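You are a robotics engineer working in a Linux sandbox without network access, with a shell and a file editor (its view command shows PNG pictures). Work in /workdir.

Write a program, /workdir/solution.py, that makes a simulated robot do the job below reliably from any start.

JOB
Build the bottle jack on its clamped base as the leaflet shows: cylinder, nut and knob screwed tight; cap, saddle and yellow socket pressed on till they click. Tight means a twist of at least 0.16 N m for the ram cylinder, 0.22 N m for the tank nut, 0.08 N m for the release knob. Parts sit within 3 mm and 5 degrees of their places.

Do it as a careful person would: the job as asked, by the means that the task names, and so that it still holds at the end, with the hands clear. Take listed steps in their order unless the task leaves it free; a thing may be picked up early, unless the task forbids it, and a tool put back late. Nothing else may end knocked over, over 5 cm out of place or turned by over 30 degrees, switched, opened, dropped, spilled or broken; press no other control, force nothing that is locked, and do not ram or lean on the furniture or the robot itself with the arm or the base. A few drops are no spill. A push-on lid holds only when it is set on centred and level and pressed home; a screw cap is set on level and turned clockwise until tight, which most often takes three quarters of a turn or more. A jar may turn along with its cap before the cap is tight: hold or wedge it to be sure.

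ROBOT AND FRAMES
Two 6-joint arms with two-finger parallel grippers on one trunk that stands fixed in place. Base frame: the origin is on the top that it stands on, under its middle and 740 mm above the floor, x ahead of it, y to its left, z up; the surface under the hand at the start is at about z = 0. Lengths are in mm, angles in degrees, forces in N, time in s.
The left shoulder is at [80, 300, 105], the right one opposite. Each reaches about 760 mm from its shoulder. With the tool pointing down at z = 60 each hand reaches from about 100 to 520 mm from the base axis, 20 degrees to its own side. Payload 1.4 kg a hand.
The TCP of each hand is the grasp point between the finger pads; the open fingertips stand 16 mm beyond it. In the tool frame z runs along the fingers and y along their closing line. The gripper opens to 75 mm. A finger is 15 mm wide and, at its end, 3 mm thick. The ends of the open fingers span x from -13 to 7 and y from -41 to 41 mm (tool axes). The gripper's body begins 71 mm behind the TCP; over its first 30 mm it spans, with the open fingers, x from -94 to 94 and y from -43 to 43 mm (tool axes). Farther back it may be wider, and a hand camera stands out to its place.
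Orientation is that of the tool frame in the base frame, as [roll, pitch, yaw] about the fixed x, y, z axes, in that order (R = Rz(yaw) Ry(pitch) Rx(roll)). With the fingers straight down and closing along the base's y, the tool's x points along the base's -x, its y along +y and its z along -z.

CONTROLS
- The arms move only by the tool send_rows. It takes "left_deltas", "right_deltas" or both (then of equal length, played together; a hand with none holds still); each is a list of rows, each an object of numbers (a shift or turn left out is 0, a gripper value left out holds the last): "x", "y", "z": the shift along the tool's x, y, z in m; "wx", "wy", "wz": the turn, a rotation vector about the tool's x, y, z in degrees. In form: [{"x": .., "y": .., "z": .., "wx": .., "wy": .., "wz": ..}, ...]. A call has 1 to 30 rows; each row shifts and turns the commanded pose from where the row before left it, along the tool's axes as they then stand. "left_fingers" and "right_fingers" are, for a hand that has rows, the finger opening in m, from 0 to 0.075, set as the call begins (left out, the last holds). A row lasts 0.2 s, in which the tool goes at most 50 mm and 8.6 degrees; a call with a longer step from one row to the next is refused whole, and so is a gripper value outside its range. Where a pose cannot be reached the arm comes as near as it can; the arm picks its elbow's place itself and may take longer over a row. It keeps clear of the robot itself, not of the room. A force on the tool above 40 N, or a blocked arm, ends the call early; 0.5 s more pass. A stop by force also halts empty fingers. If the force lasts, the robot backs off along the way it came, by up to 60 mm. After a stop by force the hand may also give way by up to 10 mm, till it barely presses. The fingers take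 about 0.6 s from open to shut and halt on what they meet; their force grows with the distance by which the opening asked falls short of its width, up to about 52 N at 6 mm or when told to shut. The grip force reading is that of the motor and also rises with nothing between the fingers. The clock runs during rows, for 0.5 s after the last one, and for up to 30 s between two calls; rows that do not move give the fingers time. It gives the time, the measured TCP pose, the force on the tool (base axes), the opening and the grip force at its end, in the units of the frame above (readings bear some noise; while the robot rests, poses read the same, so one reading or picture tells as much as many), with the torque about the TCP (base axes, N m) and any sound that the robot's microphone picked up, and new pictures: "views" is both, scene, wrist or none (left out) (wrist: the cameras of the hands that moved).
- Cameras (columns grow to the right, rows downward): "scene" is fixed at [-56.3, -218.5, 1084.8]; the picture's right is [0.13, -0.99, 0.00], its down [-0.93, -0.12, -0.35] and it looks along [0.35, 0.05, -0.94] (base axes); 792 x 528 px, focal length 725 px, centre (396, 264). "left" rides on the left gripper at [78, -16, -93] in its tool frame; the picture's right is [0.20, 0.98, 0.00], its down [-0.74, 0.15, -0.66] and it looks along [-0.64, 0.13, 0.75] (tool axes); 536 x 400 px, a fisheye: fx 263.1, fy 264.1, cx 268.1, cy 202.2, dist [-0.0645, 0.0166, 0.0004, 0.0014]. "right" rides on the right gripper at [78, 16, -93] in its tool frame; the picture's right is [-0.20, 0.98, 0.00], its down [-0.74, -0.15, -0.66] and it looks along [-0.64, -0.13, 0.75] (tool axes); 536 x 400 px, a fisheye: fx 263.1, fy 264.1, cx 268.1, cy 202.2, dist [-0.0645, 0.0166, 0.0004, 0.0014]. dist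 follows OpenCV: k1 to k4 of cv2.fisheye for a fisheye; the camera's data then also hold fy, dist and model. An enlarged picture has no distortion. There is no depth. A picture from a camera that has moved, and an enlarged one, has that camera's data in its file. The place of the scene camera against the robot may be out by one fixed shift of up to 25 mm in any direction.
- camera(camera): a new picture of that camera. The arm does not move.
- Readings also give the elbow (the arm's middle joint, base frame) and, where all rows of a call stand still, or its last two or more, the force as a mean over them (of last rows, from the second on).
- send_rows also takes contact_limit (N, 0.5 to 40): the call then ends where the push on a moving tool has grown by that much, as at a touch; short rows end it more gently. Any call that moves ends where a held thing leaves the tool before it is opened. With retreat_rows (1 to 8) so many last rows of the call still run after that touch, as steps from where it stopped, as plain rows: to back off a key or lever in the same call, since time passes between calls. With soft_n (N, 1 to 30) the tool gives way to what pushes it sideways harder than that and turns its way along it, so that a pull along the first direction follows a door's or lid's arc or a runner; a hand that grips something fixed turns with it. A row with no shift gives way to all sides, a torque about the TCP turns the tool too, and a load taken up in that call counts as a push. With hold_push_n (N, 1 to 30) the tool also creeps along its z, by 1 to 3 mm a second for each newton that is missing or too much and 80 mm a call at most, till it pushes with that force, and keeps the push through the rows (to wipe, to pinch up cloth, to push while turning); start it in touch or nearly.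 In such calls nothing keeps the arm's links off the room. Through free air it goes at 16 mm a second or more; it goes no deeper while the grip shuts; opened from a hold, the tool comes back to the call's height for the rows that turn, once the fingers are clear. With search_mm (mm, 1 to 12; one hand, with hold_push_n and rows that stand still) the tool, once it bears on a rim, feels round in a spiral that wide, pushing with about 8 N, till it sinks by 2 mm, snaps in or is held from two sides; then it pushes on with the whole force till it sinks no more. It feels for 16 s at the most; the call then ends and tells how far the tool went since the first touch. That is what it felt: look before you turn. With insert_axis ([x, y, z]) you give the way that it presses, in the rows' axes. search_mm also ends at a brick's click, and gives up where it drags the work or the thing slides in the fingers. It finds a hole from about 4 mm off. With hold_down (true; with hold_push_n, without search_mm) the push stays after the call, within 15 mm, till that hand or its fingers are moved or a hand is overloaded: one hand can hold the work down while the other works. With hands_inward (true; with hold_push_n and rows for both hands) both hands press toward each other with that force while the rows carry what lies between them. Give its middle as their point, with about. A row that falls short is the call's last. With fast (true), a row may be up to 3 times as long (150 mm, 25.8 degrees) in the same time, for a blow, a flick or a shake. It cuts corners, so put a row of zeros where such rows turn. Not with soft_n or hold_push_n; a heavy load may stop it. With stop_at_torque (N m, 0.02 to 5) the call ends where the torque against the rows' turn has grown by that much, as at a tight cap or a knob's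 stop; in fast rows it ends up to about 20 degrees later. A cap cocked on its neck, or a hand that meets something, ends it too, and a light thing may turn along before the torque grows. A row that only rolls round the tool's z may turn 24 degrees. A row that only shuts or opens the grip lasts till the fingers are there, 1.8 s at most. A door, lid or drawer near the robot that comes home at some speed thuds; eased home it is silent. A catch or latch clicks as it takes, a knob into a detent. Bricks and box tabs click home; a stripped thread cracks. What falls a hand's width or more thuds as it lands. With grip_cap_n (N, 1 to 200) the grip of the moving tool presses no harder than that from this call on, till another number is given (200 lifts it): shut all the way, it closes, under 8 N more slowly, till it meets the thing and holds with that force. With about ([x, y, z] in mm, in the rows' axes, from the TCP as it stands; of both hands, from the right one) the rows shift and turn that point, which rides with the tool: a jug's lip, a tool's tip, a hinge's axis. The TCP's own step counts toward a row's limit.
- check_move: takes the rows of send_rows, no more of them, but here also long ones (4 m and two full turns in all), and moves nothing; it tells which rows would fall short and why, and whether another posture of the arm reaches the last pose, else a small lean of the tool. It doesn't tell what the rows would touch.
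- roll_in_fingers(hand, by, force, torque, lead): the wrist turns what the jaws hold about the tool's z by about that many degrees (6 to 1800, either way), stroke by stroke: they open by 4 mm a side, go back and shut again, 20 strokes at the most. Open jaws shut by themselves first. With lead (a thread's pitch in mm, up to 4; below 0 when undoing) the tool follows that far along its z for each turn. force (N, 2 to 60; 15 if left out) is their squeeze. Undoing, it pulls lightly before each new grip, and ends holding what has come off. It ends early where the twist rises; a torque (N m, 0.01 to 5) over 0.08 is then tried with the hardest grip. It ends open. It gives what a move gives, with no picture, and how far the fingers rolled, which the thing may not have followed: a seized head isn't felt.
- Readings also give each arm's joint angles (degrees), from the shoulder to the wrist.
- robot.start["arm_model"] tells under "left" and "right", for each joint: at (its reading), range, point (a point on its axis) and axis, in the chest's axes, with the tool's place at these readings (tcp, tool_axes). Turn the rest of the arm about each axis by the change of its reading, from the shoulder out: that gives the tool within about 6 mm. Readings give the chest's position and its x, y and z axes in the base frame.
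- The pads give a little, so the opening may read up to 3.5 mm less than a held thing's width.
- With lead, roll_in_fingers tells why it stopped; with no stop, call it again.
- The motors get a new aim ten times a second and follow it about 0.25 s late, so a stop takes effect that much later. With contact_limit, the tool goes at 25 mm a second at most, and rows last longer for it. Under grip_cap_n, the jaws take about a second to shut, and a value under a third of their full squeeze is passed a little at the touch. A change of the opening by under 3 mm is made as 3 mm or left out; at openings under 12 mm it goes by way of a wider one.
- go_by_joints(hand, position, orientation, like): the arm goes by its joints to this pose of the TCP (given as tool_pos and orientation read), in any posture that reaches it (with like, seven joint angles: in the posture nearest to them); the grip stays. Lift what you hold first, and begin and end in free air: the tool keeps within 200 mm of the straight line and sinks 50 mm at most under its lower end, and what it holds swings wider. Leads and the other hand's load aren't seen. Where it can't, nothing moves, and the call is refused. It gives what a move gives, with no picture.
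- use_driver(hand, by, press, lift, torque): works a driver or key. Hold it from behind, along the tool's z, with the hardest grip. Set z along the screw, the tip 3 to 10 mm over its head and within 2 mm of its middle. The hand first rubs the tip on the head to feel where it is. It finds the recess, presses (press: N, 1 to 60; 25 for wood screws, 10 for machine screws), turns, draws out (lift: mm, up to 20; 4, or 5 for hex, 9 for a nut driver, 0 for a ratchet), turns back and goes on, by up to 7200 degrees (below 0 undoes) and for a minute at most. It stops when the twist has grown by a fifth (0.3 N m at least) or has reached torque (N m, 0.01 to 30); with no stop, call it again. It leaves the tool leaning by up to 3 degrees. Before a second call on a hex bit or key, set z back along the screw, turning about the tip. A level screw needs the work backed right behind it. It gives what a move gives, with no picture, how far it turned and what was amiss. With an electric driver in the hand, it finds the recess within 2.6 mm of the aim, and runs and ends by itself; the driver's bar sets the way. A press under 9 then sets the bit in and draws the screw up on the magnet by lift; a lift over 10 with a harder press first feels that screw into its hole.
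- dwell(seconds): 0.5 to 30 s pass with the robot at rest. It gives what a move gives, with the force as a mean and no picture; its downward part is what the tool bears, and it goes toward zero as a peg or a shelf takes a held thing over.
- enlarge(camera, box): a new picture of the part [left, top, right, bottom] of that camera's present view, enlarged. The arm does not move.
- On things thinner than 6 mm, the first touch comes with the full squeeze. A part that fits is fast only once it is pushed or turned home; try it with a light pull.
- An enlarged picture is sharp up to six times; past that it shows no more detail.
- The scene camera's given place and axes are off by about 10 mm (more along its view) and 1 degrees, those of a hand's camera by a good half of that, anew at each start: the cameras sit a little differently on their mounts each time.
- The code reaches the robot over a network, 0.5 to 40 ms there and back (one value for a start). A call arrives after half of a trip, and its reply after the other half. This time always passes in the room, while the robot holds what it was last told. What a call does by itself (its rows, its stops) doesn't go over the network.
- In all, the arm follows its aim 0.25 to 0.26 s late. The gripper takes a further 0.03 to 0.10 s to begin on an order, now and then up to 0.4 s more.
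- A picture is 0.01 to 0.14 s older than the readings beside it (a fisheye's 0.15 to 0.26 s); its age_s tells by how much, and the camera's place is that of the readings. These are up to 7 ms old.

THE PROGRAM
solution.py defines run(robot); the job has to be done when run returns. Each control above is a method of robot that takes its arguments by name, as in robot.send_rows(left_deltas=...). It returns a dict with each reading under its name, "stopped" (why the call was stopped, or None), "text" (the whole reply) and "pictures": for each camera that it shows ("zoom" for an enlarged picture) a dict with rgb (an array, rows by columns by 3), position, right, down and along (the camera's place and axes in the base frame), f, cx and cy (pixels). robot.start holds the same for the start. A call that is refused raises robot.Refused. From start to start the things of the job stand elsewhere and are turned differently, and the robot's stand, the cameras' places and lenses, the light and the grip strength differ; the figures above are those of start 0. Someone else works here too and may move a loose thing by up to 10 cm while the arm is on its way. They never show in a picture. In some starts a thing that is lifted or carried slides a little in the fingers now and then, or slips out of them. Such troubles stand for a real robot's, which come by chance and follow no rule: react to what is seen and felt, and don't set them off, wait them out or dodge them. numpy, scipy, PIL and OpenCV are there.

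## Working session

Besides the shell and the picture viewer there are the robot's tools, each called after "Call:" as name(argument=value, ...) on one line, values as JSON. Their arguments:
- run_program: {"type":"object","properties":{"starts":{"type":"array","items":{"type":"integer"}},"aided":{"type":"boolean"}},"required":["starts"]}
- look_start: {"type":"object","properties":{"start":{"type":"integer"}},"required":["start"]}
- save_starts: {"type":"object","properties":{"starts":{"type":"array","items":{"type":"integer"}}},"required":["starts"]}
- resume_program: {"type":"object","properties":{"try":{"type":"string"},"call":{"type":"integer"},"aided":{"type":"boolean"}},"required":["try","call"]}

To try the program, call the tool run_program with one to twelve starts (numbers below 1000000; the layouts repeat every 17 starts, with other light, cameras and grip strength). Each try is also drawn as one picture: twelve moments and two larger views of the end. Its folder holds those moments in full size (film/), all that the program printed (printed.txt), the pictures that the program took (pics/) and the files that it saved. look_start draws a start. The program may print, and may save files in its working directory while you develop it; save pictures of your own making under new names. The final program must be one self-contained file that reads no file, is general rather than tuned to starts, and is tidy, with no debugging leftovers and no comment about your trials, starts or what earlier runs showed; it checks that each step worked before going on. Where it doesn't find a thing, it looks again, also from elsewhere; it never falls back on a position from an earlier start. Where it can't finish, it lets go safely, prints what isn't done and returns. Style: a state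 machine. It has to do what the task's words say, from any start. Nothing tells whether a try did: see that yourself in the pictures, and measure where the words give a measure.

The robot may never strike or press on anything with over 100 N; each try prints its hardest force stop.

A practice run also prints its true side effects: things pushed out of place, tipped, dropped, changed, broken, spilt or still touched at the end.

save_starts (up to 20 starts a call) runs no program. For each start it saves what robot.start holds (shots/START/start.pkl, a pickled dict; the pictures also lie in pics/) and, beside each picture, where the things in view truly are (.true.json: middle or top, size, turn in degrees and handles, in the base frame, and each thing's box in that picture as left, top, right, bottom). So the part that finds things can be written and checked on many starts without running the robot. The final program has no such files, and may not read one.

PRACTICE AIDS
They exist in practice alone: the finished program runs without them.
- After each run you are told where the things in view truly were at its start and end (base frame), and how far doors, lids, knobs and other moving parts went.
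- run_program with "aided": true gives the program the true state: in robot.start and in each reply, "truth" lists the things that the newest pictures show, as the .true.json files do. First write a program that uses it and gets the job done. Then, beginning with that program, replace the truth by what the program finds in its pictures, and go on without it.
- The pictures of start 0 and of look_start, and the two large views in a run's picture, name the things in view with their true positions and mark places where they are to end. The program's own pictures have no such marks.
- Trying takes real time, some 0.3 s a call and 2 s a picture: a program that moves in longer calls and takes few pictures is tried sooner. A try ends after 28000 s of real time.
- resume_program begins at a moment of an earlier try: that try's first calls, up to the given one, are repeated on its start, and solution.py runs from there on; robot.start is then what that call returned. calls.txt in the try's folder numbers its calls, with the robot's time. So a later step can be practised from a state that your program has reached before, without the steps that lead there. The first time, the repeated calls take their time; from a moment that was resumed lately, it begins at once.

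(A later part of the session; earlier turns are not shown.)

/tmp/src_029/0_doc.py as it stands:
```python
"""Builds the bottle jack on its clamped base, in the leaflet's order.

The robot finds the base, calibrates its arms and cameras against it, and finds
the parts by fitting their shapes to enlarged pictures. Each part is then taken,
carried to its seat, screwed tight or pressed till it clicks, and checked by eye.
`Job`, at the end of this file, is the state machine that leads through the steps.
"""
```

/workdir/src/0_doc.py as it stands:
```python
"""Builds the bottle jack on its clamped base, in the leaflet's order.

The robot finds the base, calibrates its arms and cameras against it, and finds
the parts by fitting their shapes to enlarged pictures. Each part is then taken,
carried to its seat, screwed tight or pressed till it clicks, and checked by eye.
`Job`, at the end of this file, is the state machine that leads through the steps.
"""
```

Call:
run_program(starts=[1000,1009,191,1012,1013,1014,1015,1016,1017,1018,1019,1020], aided=true)

```text
start 1000: the program ran to its end; ended at 317 s after 142 calls; force stops 0; side effects: none; picture: runs/040_start1000/film.png
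truly, at the start (base frame, mm): tank seal middle [325.0, -295.0, 14.0], turned -103.0 degrees; jack ram middle [350.0, 281.0, 77.0], turned -111.0 degrees; oil tank middle [378.0, 454.0, 50.0], turned -98.0 degrees; pump plunger middle [296.0, 302.0, 36.0], turned -111.0 degrees; overload valve cap middle [130.0, -206.0, 8.0], turned 63.0 degrees; release knob middle [228.0, -187.0, 17.0], turned 80.0 degrees; ram cylinder middle [430.0, 51.0, 56.0], turned 111.0 degrees; tank nut middle [194.0, 117.0, 12.0], turned 155.0 degrees; jack saddle middle [401.0, -239.0, 8.0], turned 0.0 degrees; handle socket middle [433.0, -39.0, 16.0], turned 176.0 degrees; tube rack middle [357.0, 278.0, 13.0], turned -111.0 degrees; seal rest middle [325.0, -295.0, 6.0], turned -103.0 degrees; valve stand middle [380.0, -150.0, 11.0], turned -90.0 degrees; leaflet middle [614.0, -211.0, 133.0], turned -89.0 degrees
truly, at the end (base frame, mm): tank seal middle [325.0, -295.0, 14.0], turned -103.0 degrees; jack ram middle [350.0, 281.0, 77.0], turned -111.0 degrees; oil tank middle [378.0, 454.0, 50.0], turned -98.0 degrees; pump plunger middle [296.0, 302.0, 36.0], turned -111.0 degrees; release knob middle [228.0, -187.0, 17.0], turned 80.0 degrees; ram cylinder middle [430.0, 51.0, 56.0], turned 111.0 degrees; tank nut middle [194.0, 117.0, 12.0], turned 155.0 degrees; jack saddle middle [401.0, -239.0, 8.0], turned 0.0 degrees; handle socket middle [433.0, -39.0, 16.0], turned 176.0 degrees; seal rest middle [325.0, -295.0, 6.0], turned -103.0 degrees; tube rack middle [357.0, 278.0, 13.0], turned -111.0 degrees
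The jack is built.

start 1009: the program ran to its end; ended at 445 s after 174 calls; force stops 0; side effects: none; picture: runs/040_start1009/film.png
truly, at the start (base frame, mm): tank seal middle [278.0, -222.0, 14.0], turned -68.0 degrees; jack ram middle [283.0, 209.0, 77.0], turned -90.0 degrees; oil tank middle [481.0, 207.0, 50.0], turned 62.0 degrees; pump plunger middle [225.0, 209.0, 36.0], turned -90.0 degrees; overload valve cap middle [326.0, -237.0, 11.0], turned 71.0 degrees; release knob middle [272.0, -57.0, 17.0], turned 75.0 degrees; ram cylinder middle [310.0, 372.0, 56.0], turned 106.0 degrees; tank nut middle [535.0, 337.0, 12.0], turned 135.0 degrees; jack saddle middle [512.0, 99.0, 8.0], turned 45.0 degrees; handle socket middle [174.0, 4.0, 16.0], turned -172.0 degrees; tube rack middle [290.0, 209.0, 13.0], turned -90.0 degrees; seal rest middle [278.0, -222.0, 6.0], turned -68.0 degrees; valve stand middle [430.0, -150.0, 11.0], turned -90.0 degrees; leaflet middle [599.0, -186.0, 133.0], turned -95.0 degrees
truly, at the end (base frame, mm): tank seal middle [278.0, -222.0, 14.0], turned -68.0 degrees; jack ram middle [283.0, 209.0, 77.0], turned -90.0 degrees; oil tank middle [481.0, 207.0, 50.0], turned 62.0 degrees; pump plunger middle [225.0, 209.0, 36.0], turned -90.0 degrees; overload valve cap middle [326.0, -237.0, 11.0], turned 71.0 degrees; ram cylinder middle [310.0, 372.0, 56.0], turned 106.0 degrees; tank nut middle [535.0, 337.0, 12.0], turned 135.0 degrees; jack saddle middle [512.0, 99.0, 8.0], turned 45.0 degrees; handle socket middle [174.0, 4.0, 16.0], turned -172.0 degrees; seal rest middle [278.0, -222.0, 6.0], turned -68.0 degrees; tube rack middle [290.0, 209.0, 13.0], turned -90.0 degrees
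The jack is built.

start 191: the program ran to its end; ended at 318 s after 135 calls; force stops 0; side effects: none; picture: runs/040_start191/film.png
truly, at the start (base frame, mm): tank seal middle [169.0, -168.0, 14.0], turned -93.0 degrees; jack ram middle [399.0, 313.0, 77.0], turned -91.0 degrees; oil tank middle [161.0, 176.0, 50.0], turned -74.0 degrees; pump plunger middle [341.0, 314.0, 36.0], turned -91.0 degrees; overload valve cap middle [476.0, 182.0, 8.0], turned 10.0 degrees; release knob middle [519.0, -110.0, 17.0], turned 119.0 degrees; ram cylinder middle [169.0, 437.0, 56.0], turned 34.0 degrees; tank nut middle [244.0, 327.0, 12.0], turned 95.0 degrees; jack saddle middle [264.0, -317.0, 8.0], turned 95.0 degrees; handle socket middle [305.0, -93.0, 16.0], turned 53.0 degrees; tube rack middle [406.0, 313.0, 13.0], turned -91.0 degrees; valve stand middle [430.0, -100.0, 11.0], turned -90.0 degrees; leaflet middle [659.0, -187.0, 133.0], turned -88.0 degrees; seal rest middle [169.0, -168.0, 6.0], turned -93.0 degrees
truly, at the end (base frame, mm): jack ram middle [399.0, 313.0, 77.0], turned -91.0 degrees; oil tank middle [161.0, 176.0, 50.0], turned -74.0 degrees; pump plunger middle [341.0, 314.0, 36.0], turned -91.0 degrees; overload valve cap middle [476.0, 182.0, 8.0], turned 10.0 degrees; release knob middle [519.0, -110.0, 17.0], turned 119.0 degrees; ram cylinder middle [169.0, 437.0, 56.0], turned 34.0 degrees; tank nut middle [244.0, 327.0, 12.0], turned 95.0 degrees; jack saddle middle [264.0, -317.0, 8.0], turned 95.0 degrees; handle socket middle [305.0, -93.0, 16.0], turned 53.0 degrees; tube rack middle [406.0, 313.0, 13.0], turned -91.0 degrees; seal rest middle [169.0, -168.0, 6.0], turned -93.0 degrees
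The jack is built.

start 1012: the program ran to its end; ended at 292 s after 134 calls; force stops 0; side effects: none; picture: runs/040_start1012/film.png
truly, at the start (base frame, mm): tank seal middle [161.0, -93.0, 14.0], turned -105.0 degrees; jack ram middle [372.0, 432.0, 77.0], turned -105.0 degrees; oil tank middle [368.0, 593.0, 50.0], turned 179.0 degrees; pump plunger middle [316.0, 447.0, 36.0], turned -105.0 degrees; overload valve cap middle [324.0, -54.0, 8.0], turned 33.0 degrees; release knob middle [164.0, 88.0, 17.0], turned 28.0 degrees; ram cylinder middle [535.0, 213.0, 56.0], turned -154.0 degrees; tank nut middle [526.0, 304.0, 12.0], turned 122.0 degrees; jack saddle middle [337.0, 44.0, 8.0], turned 3.0 degrees; handle socket middle [325.0, -228.0, 16.0], turned -116.0 degrees; leaflet middle [592.0, -185.0, 133.0], turned -94.0 degrees; tube rack middle [379.0, 430.0, 13.0], turned -105.0 degrees; valve stand middle [430.0, 0.0, 11.0], turned -90.0 degrees; seal rest middle [161.0, -93.0, 6.0], turned -105.0 degrees
truly, at the end (base frame, mm): jack ram middle [372.0, 432.0, 77.0], turned -105.0 degrees; oil tank middle [368.0, 593.0, 50.0], turned 179.0 degrees; pump plunger middle [316.0, 447.0, 36.0], turned -105.0 degrees; release knob middle [164.0, 88.0, 17.0], turned 28.0 degrees; ram cylinder middle [535.0, 213.0, 56.0], turned -154.0 degrees; tank nut middle [526.0, 304.0, 12.0], turned 122.0 degrees; handle socket middle [325.0, -228.0, 16.0], turned -116.0 degrees; tube rack middle [379.0, 430.0, 13.0], turned -105.0 degrees
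The jack is built.

start 1013: the program ran to its end; ended at 310 s after 138 calls; force stops 0; side effects: none; picture: runs/040_start1013/film.png
truly, at the start (base frame, mm): tank seal middle [238.0, -100.0, 14.0], turned -102.0 degrees; jack ram middle [359.0, 374.0, 77.0], turned -79.0 degrees; oil tank middle [508.0, 558.0, 50.0], turned -13.0 degrees; pump plunger middle [302.0, 363.0, 36.0], turned -79.0 degrees; overload valve cap middle [495.0, -42.0, 8.0], turned -68.0 degrees; release knob middle [271.0, 171.0, 17.0], turned -144.0 degrees; ram cylinder middle [207.0, 524.0, 56.0], turned 140.0 degrees; tank nut middle [173.0, 301.0, 12.0], turned -80.0 degrees; jack saddle middle [150.0, -11.0, 8.0], turned -149.0 degrees; handle socket middle [90.0, 128.0, 16.0], turned 96.0 degrees; tube rack middle [366.0, 375.0, 13.0], turned -79.0 degrees; seal rest middle [238.0, -100.0, 6.0], turned -102.0 degrees; valve stand middle [430.0, 0.0, 11.0], turned -90.0 degrees; leaflet middle [640.0, -80.0, 133.0], turned -85.0 degrees
truly, at the end (base frame, mm): tank seal middle [238.0, -100.0, 14.0], turned -102.0 degrees; jack ram middle [359.0, 374.0, 77.0], turned -79.0 degrees; oil tank middle [508.0, 558.0, 50.0], turned -13.0 degrees; pump plunger middle [302.0, 363.0, 36.0], turned -79.0 degrees; overload valve cap middle [495.0, -42.0, 8.0], turned -68.0 degrees; release knob middle [271.0, 171.0, 17.0], turned -144.0 degrees; ram cylinder middle [207.0, 524.0, 56.0], turned 140.0 degrees; tank nut middle [173.0, 301.0, 12.0], turned -80.0 degrees; handle socket middle [90.0, 128.0, 16.0], turned 96.0 degrees; tube rack middle [366.0, 375.0, 13.0], turned -79.0 degrees
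The jack is built.

start 1014: the program ran to its end; ended at 296 s after 128 calls; force stops 0; side effects: none; picture: runs/040_start1014/film.png
truly, at the start (base frame, mm): tank seal middle [305.0, -400.0, 14.0], turned -97.0 degrees; jack ram middle [397.0, 150.0, 77.0], turned -96.0 degrees; oil tank middle [164.0, 151.0, 50.0], turned -14.0 degrees; pump plunger middle [339.0, 156.0, 36.0], turned -96.0 degrees; overload valve cap middle [272.0, -52.0, 8.0], turned 97.0 degrees; release knob middle [338.0, -286.0, 17.0], turned 34.0 degrees; ram cylinder middle [210.0, -63.0, 56.0], turned -19.0 degrees; tank nut middle [212.0, 64.0, 12.0], turned -157.0 degrees; jack saddle middle [331.0, -218.0, 8.0], turned 114.0 degrees; handle socket middle [485.0, 13.0, 16.0], turned -52.0 degrees; valve stand middle [430.0, -250.0, 11.0], turned -90.0 degrees; tube rack middle [404.0, 149.0, 13.0], turned -96.0 degrees; seal rest middle [305.0, -400.0, 6.0], turned -97.0 degrees; leaflet middle [608.0, -281.0, 133.0], turned -97.0 degrees
truly, at the end (base frame, mm): tank seal middle [305.0, -400.0, 14.0], turned -97.0 degrees; jack ram middle [397.0, 150.0, 77.0], turned -96.0 degrees; oil tank middle [164.0, 151.0, 50.0], turned -14.0 degrees; pump plunger middle [339.0, 156.0, 36.0], turned -96.0 degrees; overload valve cap middle [272.0, -52.0, 8.0], turned 97.0 degrees; release knob middle [338.0, -286.0, 17.0], turned 34.0 degrees; ram cylinder middle [210.0, -63.0, 56.0], turned -19.0 degrees; jack saddle middle [331.0, -218.0, 8.0], turned 114.0 degrees; handle socket middle [485.0, 13.0, 16.0], turned -52.0 degrees; seal rest middle [305.0, -400.0, 6.0], turned -97.0 degrees
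The jack is built.

start 1015: the program ran to its end; ended at 314 s after 134 calls; force stops 0; side effects: none; picture: runs/040_start1015/film.png
truly, at the start (base frame, mm): tank seal middle [277.0, -324.0, 14.0], turned -86.0 degrees; jack ram middle [282.0, 139.0, 77.0], turned -73.0 degrees; oil tank middle [184.0, -58.0, 50.0], turned -169.0 degrees; pump plunger middle [226.0, 122.0, 36.0], turned -73.0 degrees; overload valve cap middle [440.0, -374.0, 8.0], turned 158.0 degrees; release knob middle [406.0, -420.0, 17.0], turned -67.0 degrees; ram cylinder middle [403.0, 20.0, 56.0], turned -36.0 degrees; tank nut middle [509.0, 217.0, 12.0], turned 94.0 degrees; jack saddle middle [247.0, -237.0, 8.0], turned -118.0 degrees; handle socket middle [477.0, -69.0, 16.0], turned -112.0 degrees; valve stand middle [380.0, -300.0, 11.0], turned -90.0 degrees; seal rest middle [277.0, -324.0, 6.0], turned -86.0 degrees; tube rack middle [288.0, 142.0, 13.0], turned -73.0 degrees; leaflet middle [593.0, -401.0, 133.0], turned -86.0 degrees
truly, at the end (base frame, mm): tank seal middle [277.0, -324.0, 14.0], turned -86.0 degrees; jack ram middle [282.0, 139.0, 77.0], turned -73.0 degrees; oil tank middle [184.0, -58.0, 50.0], turned -169.0 degrees; pump plunger middle [226.0, 122.0, 36.0], turned -73.0 degrees; overload valve cap middle [440.0, -374.0, 8.0], turned 158.0 degrees; release knob middle [406.0, -420.0, 17.0], turned -67.0 degrees; ram cylinder middle [403.0, 20.0, 56.0], turned -36.0 degrees; tank nut middle [509.0, 217.0, 12.0], turned 94.0 degrees; jack saddle middle [247.0, -237.0, 8.0], turned -118.0 degrees; handle socket middle [477.0, -69.0, 16.0], turned -112.0 degrees; seal rest middle [277.0, -324.0, 6.0], turned -86.0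 degrees; valve stand middle [380.0, -300.0, 11.0], turned -90.0 degrees
The jack is built.

start 1016: the program ran to its end; ended at 283 s after 131 calls; force stops 0; side effects: none; picture: runs/040_start1016/film.png
truly, at the start (base frame, mm): tank seal middle [227.0, -352.0, 14.0], turned -60.0 degrees; jack ram middle [304.0, 145.0, 77.0], turned -85.0 degrees; oil tank middle [91.0, 55.0, 50.0], turned 160.0 degrees; pump plunger middle [246.0, 140.0, 36.0], turned -85.0 degrees; overload valve cap middle [213.0, 1.0, 8.0], turned 83.0 degrees; release knob middle [234.0, -215.0, 17.0], turned 53.0 degrees; ram cylinder middle [294.0, 333.0, 56.0], turned 96.0 degrees; tank nut middle [565.0, 202.0, 12.0], turned -168.0 degrees; jack saddle middle [428.0, 16.0, 8.0], turned 66.0 degrees; handle socket middle [248.0, -470.0, 16.0], turned 71.0 degrees; valve stand middle [380.0, -250.0, 11.0], turned -90.0 degrees; leaflet middle [592.0, -312.0, 133.0], turned -94.0 degrees; tube rack middle [311.0, 146.0, 13.0], turned -85.0 degrees; seal rest middle [227.0, -352.0, 6.0], turned -60.0 degrees
truly, at the end (base frame, mm): tank seal middle [227.0, -352.0, 14.0], turned -60.0 degrees; jack ram middle [304.0, 145.0, 77.0], turned -85.0 degrees; oil tank middle [91.0, 55.0, 50.0], turned 160.0 degrees; pump plunger middle [246.0, 140.0, 36.0], turned -85.0 degrees; overload valve cap middle [213.0, 1.0, 8.0], turned 83.0 degrees; release knob middle [234.0, -215.0, 17.0], turned 53.0 degrees; ram cylinder middle [294.0, 333.0, 56.0], turned 96.0 degrees; tank nut middle [565.0, 202.0, 12.0], turned -168.0 degrees; jack saddle middle [428.0, 16.0, 8.0], turned 66.0 degrees; handle socket middle [248.0, -470.0, 16.0], turned 71.0 degrees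; seal rest middle [227.0, -352.0, 6.0], turned -60.0 degrees
The jack is built.

start 1017: the program ran to its end; ended at 346 s after 143 calls; force stops 0; side effects: none; picture: runs/040_start1017/film.png
truly, at the start (base frame, mm): tank seal middle [325.0, -295.0, 14.0], turned -103.0 degrees; jack ram middle [350.0, 281.0, 77.0], turned -111.0 degrees; oil tank middle [378.0, 454.0, 50.0], turned -98.0 degrees; pump plunger middle [296.0, 302.0, 36.0], turned -111.0 degrees; overload valve cap middle [130.0, -206.0, 8.0], turned 63.0 degrees; release knob middle [228.0, -187.0, 17.0], turned 80.0 degrees; ram cylinder middle [430.0, 51.0, 56.0], turned 111.0 degrees; tank nut middle [194.0, 117.0, 12.0], turned 155.0 degrees; jack saddle middle [401.0, -239.0, 8.0], turned 0.0 degrees; handle socket middle [433.0, -39.0, 16.0], turned 176.0 degrees; tube rack middle [357.0, 278.0, 13.0], turned -111.0 degrees; seal rest middle [325.0, -295.0, 6.0], turned -103.0 degrees; valve stand middle [380.0, -150.0, 11.0], turned -90.0 degrees; leaflet middle [614.0, -211.0, 133.0], turned -89.0 degrees
truly, at the end (base frame, mm): tank seal middle [325.0, -295.0, 14.0], turned -103.0 degrees; jack ram middle [350.0, 281.0, 77.0], turned -111.0 degrees; oil tank middle [378.0, 454.0, 50.0], turned -98.0 degrees; pump plunger middle [296.0, 302.0, 36.0], turned -111.0 degrees; overload valve cap middle [130.0, -206.0, 8.0], turned 63.0 degrees; release knob middle [228.0, -187.0, 17.0], turned 80.0 degrees; ram cylinder middle [430.0, 51.0, 56.0], turned 111.0 degrees; tank nut middle [194.0, 117.0, 12.0], turned 155.0 degrees; handle socket middle [433.0, -39.0, 16.0], turned 176.0 degrees; seal rest middle [325.0, -295.0, 6.0], turned -103.0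 degrees; tube rack middle [357.0, 278.0, 13.0], turned -111.0 degrees
The jack is built.

start 1018: the program ran to its end; ended at 328 s after 142 calls; force stops 0; side effects: none; picture: runs/040_start1018/film.png
truly, at the start (base frame, mm): tank seal middle [330.0, -296.0, 14.0], turned -102.0 degrees; jack ram middle [425.0, 219.0, 77.0], turned -76.0 degrees; oil tank middle [413.0, 422.0, 50.0], turned -31.0 degrees; pump plunger middle [368.0, 205.0, 36.0], turned -76.0 degrees; overload valve cap middle [361.0, -106.0, 8.0], turned -43.0 degrees; release knob middle [450.0, -106.0, 17.0], turned 6.0 degrees; ram cylinder middle [482.0, -50.0, 56.0], turned -94.0 degrees; tank nut middle [158.0, 332.0, 12.0], turned 29.0 degrees; handle socket middle [245.0, 91.0, 16.0], turned 172.0 degrees; tube rack middle [432.0, 220.0, 13.0], turned -76.0 degrees; seal rest middle [330.0, -296.0, 6.0], turned -102.0 degrees; valve stand middle [430.0, -200.0, 11.0], turned -90.0 degrees; leaflet middle [616.0, -364.0, 133.0], turned -89.0 degrees
truly, at the end (base frame, mm): tank seal middle [330.0, -296.0, 14.0], turned -102.0 degrees; jack ram middle [425.0, 219.0, 77.0], turned -76.0 degrees; oil tank middle [413.0, 422.0, 50.0], turned -31.0 degrees; pump plunger middle [368.0, 205.0, 36.0], turned -76.0 degrees; overload valve cap middle [361.0, -106.0, 8.0], turned -43.0 degrees; release knob middle [450.0, -106.0, 17.0], turned 6.0 degrees; ram cylinder middle [482.0, -50.0, 56.0], turned -94.0 degrees; tank nut middle [158.0, 332.0, 12.0], turned 29.0 degrees; jack saddle middle [235.0, -152.0, 8.0], turned -86.0 degrees; handle socket middle [245.0, 91.0, 16.0], turned 172.0 degrees; seal rest middle [330.0, -296.0, 6.0], turned -102.0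 degrees
The jack is built.

start 1019: the program ran to its end; ended at 298 s after 121 calls; force stops 0; side effects: none; picture: runs/040_start1019/film.png
truly, at the start (base frame, mm): tank seal middle [336.0, -587.0, 14.0], turned -104.0 degrees; jack ram middle [464.0, -117.0, 77.0], turned -68.0 degrees; oil tank middle [132.0, -1.0, 50.0], turned -28.0 degrees; pump plunger middle [411.0, -139.0, 36.0], turned -68.0 degrees; overload valve cap middle [227.0, -358.0, 8.0], turned 155.0 degrees; release knob middle [477.0, -268.0, 17.0], turned -67.0 degrees; ram cylinder middle [174.0, -209.0, 56.0], turned 60.0 degrees; tank nut middle [230.0, -288.0, 12.0], turned 93.0 degrees; jack saddle middle [258.0, -482.0, 8.0], turned -162.0 degrees; handle socket middle [557.0, -295.0, 16.0], turned 52.0 degrees; tube rack middle [471.0, -114.0, 13.0], turned -68.0 degrees; valve stand middle [430.0, -500.0, 11.0], turned -90.0 degrees; seal rest middle [336.0, -587.0, 6.0], turned -104.0 degrees; leaflet middle [588.0, -573.0, 133.0], turned -93.0 degrees
truly, at the end (base frame, mm): tank seal middle [336.0, -587.0, 14.0], turned -104.0 degrees; jack ram middle [464.0, -117.0, 77.0], turned -68.0 degrees; oil tank middle [132.0, -1.0, 50.0], turned -28.0 degrees; pump plunger middle [411.0, -139.0, 36.0], turned -68.0 degrees; overload valve cap middle [227.0, -358.0, 8.0], turned 155.0 degrees; release knob middle [477.0, -268.0, 17.0], turned -67.0 degrees; ram cylinder middle [174.0, -209.0, 56.0], turned 60.0 degrees; tank nut middle [230.0, -288.0, 12.0], turned 93.0 degrees; jack saddle middle [258.0, -482.0, 8.0], turned -162.0 degrees; handle socket middle [557.0, -295.0, 16.0], turned 52.0 degrees; seal rest middle [336.0, -587.0, 6.0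], turned -104.0 degrees; valve stand middle [430.0, -500.0, 11.0], turned -90.0 degrees
The jack is built.

start 1020: the program ran to its end; ended at 276 s after 117 calls; force stops 0; side effects: none; picture: runs/040_start1020/film.png
truly, at the start (base frame, mm): tank seal middle [282.0, -246.0, 14.0], turned -81.0 degrees; jack ram middle [345.0, 170.0, 77.0], turned -59.0 degrees; oil tank middle [410.0, 345.0, 50.0], turned -23.0 degrees; pump plunger middle [295.0, 140.0, 36.0], turned -59.0 degrees; overload valve cap middle [285.0, -39.0, 8.0], turned 4.0 degrees; release knob middle [260.0, -119.0, 17.0], turned 131.0 degrees; ram cylinder middle [442.0, -23.0, 56.0], turned 68.0 degrees; tank nut middle [113.0, 35.0, 12.0], turned -74.0 degrees; jack saddle middle [210.0, -67.0, 8.0], turned 104.0 degrees; handle socket middle [484.0, 89.0, 16.0], turned -169.0 degrees; valve stand middle [430.0, -200.0, 11.0], turned -90.0 degrees; tube rack middle [351.0, 174.0, 13.0], turned -59.0 degrees; seal rest middle [282.0, -246.0, 6.0], turned -81.0 degrees; leaflet middle [599.0, -386.0, 133.0], turned -84.0 degrees
truly, at the end (base frame, mm): tank seal middle [282.0, -246.0, 14.0], turned -81.0 degrees; jack ram middle [345.0, 170.0, 77.0], turned -59.0 degrees; oil tank middle [410.0, 345.0, 50.0], turned -23.0 degrees; pump plunger middle [295.0, 140.0, 36.0], turned -59.0 degrees; overload valve cap middle [285.0, -39.0, 8.0], turned 4.0 degrees; release knob middle [260.0, -119.0, 17.0], turned 131.0 degrees; ram cylinder middle [442.0, -23.0, 56.0], turned 68.0 degrees; tank nut middle [113.0, 35.0, 12.0], turned -74.0 degrees; jack saddle middle [210.0, -67.0, 8.0], turned 104.0 degrees; handle socket middle [484.0, 89.0, 16.0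], turned -169.0 degrees; seal rest middle [282.0, -246.0, 6.0], turned -81.0 degrees; tube rack middle [351.0, 174.0, 13.0], turned -59.0 degrees
The jack is built.
```

```bash
cd /workdir; w/sum 040 "SETBACK|gone|BUG|RESID|seek|found jack" 200
```

```text
== 040_start1000 [142|466|78] END ['knob'
18 found jack [331.66 95.42 0.] -87.37
142 RESID {} unseen [] tilt []
== 040_start1009 [174|551|109] END ['knob
9 found jack [372.08 83.18 0.] -90.82
69 gone saddle
174 RESID {} unseen [] tilt []
== 040_start1012 [134|414|62] END ['knob'
16 found jack [384.66 241.99 0.] -92.49
134 RESID {} unseen [] tilt []
== 040_start1013 [138|426|62] END ['knob'
8 found jack [391.21 233.81 0.] -90.12
138 RESID {} unseen [] tilt []
== 040_start1014 [128|421|64] END ['knob'
6 found jack [378.5 -14.54 0.] -90.02
128 RESID {} unseen [] tilt []
== 040_start1015 [134|431|64] END ['knob'
9 found jack [316.46 -61.88 0.] -90.27
134 RESID {} unseen [] tilt []
== 040_start1016 [131|413|64] END ['knob'
6 found jack [333.67 -29.15 0.] -90.69
131 RESID {} unseen [] tilt []
== 040_start1017 [143|442|66] END ['knob'
17 found jack [324.41 82.53 0.] -92.36
143 RESID {} unseen [] tilt []
== 040_start1018 [142|472|78] END ['knob'
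9 found jack [363.52 34.95 0.] -90.25
142 RESID {'saddle': 18.2} unseen [] tilt []
== 040_start1019 [121|423|61] END ['knob'
6 found jack [395.37 -264.8 0.] -90.3
121 RESID {} unseen [] tilt []
== 040_start1020 [117|428|71] END ['knob'
6 found jack [372.02 35.8 0.] -89.74
117 RESID {} unseen [] tilt []
== 040_start191 [135|457|75] END ['knob'
9 found jack [369.43 137.3 0.] -91.36
135 RESID {} unseen [] tilt []
```

```bash
cd /workdir; cat w/final.sh w/mk.sh; wc -l src/*; cat w/exp7.py
```

```text
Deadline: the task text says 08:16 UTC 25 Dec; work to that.
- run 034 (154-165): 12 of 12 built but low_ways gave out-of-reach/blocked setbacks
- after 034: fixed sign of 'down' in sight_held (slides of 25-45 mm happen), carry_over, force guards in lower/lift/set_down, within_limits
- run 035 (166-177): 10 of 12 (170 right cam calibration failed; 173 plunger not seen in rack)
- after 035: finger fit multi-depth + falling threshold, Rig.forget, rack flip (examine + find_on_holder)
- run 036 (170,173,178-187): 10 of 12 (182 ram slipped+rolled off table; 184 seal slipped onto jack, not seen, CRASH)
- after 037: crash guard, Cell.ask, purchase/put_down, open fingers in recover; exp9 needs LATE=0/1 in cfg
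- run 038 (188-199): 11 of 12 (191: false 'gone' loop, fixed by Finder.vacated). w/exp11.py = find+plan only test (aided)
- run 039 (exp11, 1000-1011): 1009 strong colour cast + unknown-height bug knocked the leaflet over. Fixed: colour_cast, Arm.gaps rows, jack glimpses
#!/bin/bash
cd /workdir; cat src/0_doc.py src/[a-z]_*.py | grep -v '# dev$' > solution.py; python3 -m py_compile solution.py; python3 -m pyflakes solution.py 2>/dev/null; wc -l solution.py
#!/bin/bash
cd /workdir; (echo 'import os; os.environ["OPENBLAS_NUM_THREADS"]="1"'; cat src/[a-y]_*.py w/dev.py "$@") > solution.py; python3 -m py_compile solution.py
     7 src/0_doc.py
   100 src/a_geom.py
   180 src/b_shape.py
   305 src/c_pic.py
    89 src/d_kin.py
   107 src/e_models.py
   157 src/f_rig.py
   384 src/g_arm.py
   316 src/h_cell.py
   363 src/h_find.py
   308 src/i_plan.py
   298 src/k_work.py
   219 src/l_job.py
     3 src/z_run.py
  2836 total
def run(robot):
    robot=Spy(robot)
    try:
        if RESUME:
            c=restore(robot,RESUME);job=Job(robot);job.cell=job.finder.cell=c;job.run(job.next_part)
        else:
            job=Job(robot);job.run(job.wake)
        log('END',job.cell.built)
    except Exception:
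        import traceback;log(traceback.format_exc());print('CRASH')
```

```bash
cd /workdir; cat src/0_doc.py src/l_job.py src/z_run.py
```

```text
"""Builds the bottle jack on its clamped base, in the leaflet's order.

The robot finds the base, calibrates its arms and cameras against it, and finds
the parts by fitting their shapes to enlarged pictures. Each part is then taken,
carried to its seat, screwed tight or pressed till it clicks, and checked by eye.
`Job`, at the end of this file, is the state machine that leads through the steps.
"""
# ---------------------------------------------------------------------------
# The state machine. Each state does its step and names the next one; a step
# that does not work out raises a Setback, which leads to `recover`.
# ---------------------------------------------------------------------------

PATIENCE = 12      # setbacks or fresh starts for one part


@contextlib.contextmanager
def excused():
    """Report whatever goes wrong, and go on."""
    try:
        yield
    except Exception as why:
        print(why)


class Job:
    def __init__(self, robot):
        self.cell = Cell(robot)
        self.finder = Finder(self.cell)
        self.name, self.legs, self.seat, self.tight, self.failed = None, [], None, False, None
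        self.setbacks, self.starts = collections.Counter(), collections.Counter()

    def run(self, state):
        while state is not None:
            log("STATE", state.__name__, self.name)  # dev
            try:
                state = state()
            except Exception as why:
                print(f"{state.__name__}: {why}")
                isinstance(why, Setback) or log("BUG", __import__("traceback").format_exc())  # dev
                log("SETBACK", state.__name__, why)  # dev
                self.failed = self.failed if state == self.recover else state
                self.setbacks[self.name] += 1
                state = self.recover if self.setbacks[self.name] < PATIENCE else self.finish

    def park(self):
        for arm in self.cell.arms.values():
            arm.park()

    def wake(self):
        for arm in self.cell.arms.values():
            arm.rise(300)
        self.park()
        return self.find_jack

    def find_jack(self):
        if "jack" not in self.cell.things and not self.finder.search(380 * EX, 330, 10):
            raise Setback("the jack's base is not to be seen")
        self.cell.sight_jack("scene")
        return self.calibrate

    def calibrate(self):
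        for arm in self.cell.arms.values():
            if not self.cell.calibrate(arm):
                self.cell.rig.forget(arm.hand)
                raise Setback(f"the {arm.hand} hand's camera does not see the jack's base")
        return self.survey

    def survey(self):
        self.park()
        self.finder.search(self.cell.rig.jack()[:3, 3], 380, 14)
        self.cell.absent = set(self.cell.missing())
        return self.next_part

    def next_part(self):
        self.name = next((name for name in PARTS if name not in self.cell.built), None)
        self.legs, self.tight, self.cell.clicked, self.cell.tried = [], False, False, []
        snapshot(self.cell, str(self.name))  # dev
        return self.locate if self.name else self.finish

    def from_seat(self, T):
        """How far a pose lies beside and above the seat of the part in hand."""
        x, y, z = apply(inv(self.cell.rig.jack()), T[:3, 3]) - PARTS[self.name].seat
        return math.hypot(x, y), z

    def locate(self):
        cell, name = self.cell, self.name
        self.starts[name] += 1
        if self.starts[name] > PATIENCE:
            return self.finish
        cell.absent.discard(name)
        self.finder.recheck(cell.shoot("scene", np.vstack([around(T[:3, 3], 90) for T in cell.things.values()])))
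        return self.plan if not cell.missing() and self.finder.locate(name) else self.seek

    def seek(self):
        """Look for what has been moved or dropped: first near its last place, then all over."""
        cell, finder = self.cell, self.finder
        for name in cell.missing():
            if name in cell.missing() and name in finder.last_seen:
                finder.search(finder.last_seen[name][:3, 3] * (1, 1, 0), 140, 5)
        if self.name in cell.missing():
            finder.search(cell.rig.jack()[:3, 3], 420, 10)
        for name in set(cell.missing()) - {self.name}:
            cell.things[name] = finder.last_seen[name]
        if self.name in cell.missing():
            self.setbacks[self.name] += 2
            finder.refuted.clear()
            raise Setback(f"the {self.name} is not to be seen")
        return self.locate

    def plan(self):
        self.legs, worth = plan_legs(self.cell, self.name, makeshift=False)
        if worth < -10:
            self.legs, _ = max((self.legs, worth), plan_legs(self.cell, self.name, makeshift=True), key=lambda plan: plan[1])
        if not self.legs:
            raise Setback(f"no hand can get at the {self.name}")
        self.cell.tried += [hold.tool() for hold in self.legs[0]]
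        return self.take

    def take(self):
        cell, hold = self.cell, self.legs[0][0]
        take(cell, self.name, hold)
        self.tight = False
        self.finder.refuted.clear()
        if hold.sweep:
            self.seat = find_seat(cell, hold.arm.hand, self.name)
            return self.fasten
        lift(cell, hold.arm, hold.lift)
        return self.carry

    def carry(self):
        hold = self.legs[0][1]
        if self.legs[1:]:
            set_down(self.cell, hold)
            return self.locate
        self.cell.clicked = False
        self.seat = set_on(self.cell, self.name, hold)
        return self.fasten

    def fasten(self):
        part, (taken, hold) = PARTS[self.name], self.legs[0]
        if part.pitch:
            screw(hold.arm, self.seat, hold.sweep, 0 if taken.sweep else 360 * part.stop / part.pitch - 180)
            self.tight = True
        elif part.clicks:
            click(self.cell, hold.arm, self.seat)
        let_go(self.cell, hold.arm)
        return self.check

    def check(self):
        """See that the part sits right. If it does not, or is not fastened yet, it is taken again."""
        cell, name, seen = self.cell, self.name, False
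        fastened = self.tight if PARTS[name].pitch else cell.clicked or not PARTS[name].clicks
        for off in find_on_seat(cell, name, self.legs[0][1].arm.hand if self.legs else None):
            seen = True
            if not fastened:
                break
            if sits_right(name, off):
                cell.built.append(name)
                return self.next_part
        self.starts[name] += 1
        if seen:
            return self.plan if self.starts[name] <= PATIENCE else self.finish
        self.finder.strike(name)
        return self.locate

    def recover(self):
        """Free the hands, whatever has happened, and take the step up again."""
        cell, name = self.cell, self.name
        cell.call("dwell", seconds=1)
        if name is None:
            return self.failed
        for arm in cell.arms.values():
            if arm.held and not arm.grips(name):
                self.finder.last_seen[name], self.finder.empty_holders[name] = arm.tool() @ arm.grip, 2
                arm.held, arm.load = None, 0.0
            elif arm.held and self.failed == self.fasten and PARTS[name].pitch:
                let_go(cell, arm)
            elif arm.held:
                beside, above = self.from_seat(arm.tool() @ arm.grip)
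                if beside < 20 and above < PARTS[name].clear + 6:
                    lift(cell, arm, PARTS[name].clear + 6 - above)
                return self.carry if self.setbacks[name] % 2 else self.put_aside
            if arm.room() < 12:
                arm.jaws(max(arm.value("gripper_width"), jaw_opening(name, arm.width)))
                arm.withdraw()
            if arm.value("gripper_width") < 20:
                arm.jaws(40)
        last = cell.things.get(name, self.finder.last_seen.get(name))
        if last is not None and self.from_seat(last)[0] < 40:
            self.legs = []
            return self.check
        if self.failed == self.take and self.setbacks[name] % 2 == 0:
            self.finder.strike(name)
        return self.locate

    def put_aside(self):
        set_down(self.cell, plan_aside(self.cell, self.legs[0][1].arm))
        return self.review

    def review(self):
        """A part that will not go on may be held up by a loose one that has left its seat."""
        under = PARTS[self.name].over
        if not under or any(sits_right(under, off) for off in find_on_seat(self.cell, under)):
            return self.locate
        self.cell.built.remove(under)
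        return self.next_part

    def finish(self):
        """Leave nothing in the hands, get them clear, and say what is left to do."""
        cell = self.cell
        for arm in cell.arms.values():
            with excused():
                if arm.held and self.from_seat(arm.tool() @ arm.grip)[0] > 20:
                    self.put_aside()
            with excused():
                if arm.held:
                    sink(arm, np.eye(4))
            with excused():
                if arm.held:
                    let_go(cell, arm)
            with excused():
                arm.park()
        left = [name for name in PARTS if name not in cell.built]
        print("Not done: " + ", ".join(left) if left else "The jack is built.")


def run(robot):
    job = Job(robot)
    job.run(job.wake)
```

```bash
cd /workdir; w/sum 040 "RESID" 200 | grep -A1 1018; echo "RESUME=None" > w/cfg.py; w/mk.sh w/cfg.py w/exp7.py
```

```text
== 040_start1018 [142|472|78] END ['knob'
142 RESID {'saddle': 18.2} unseen [] tilt []
```

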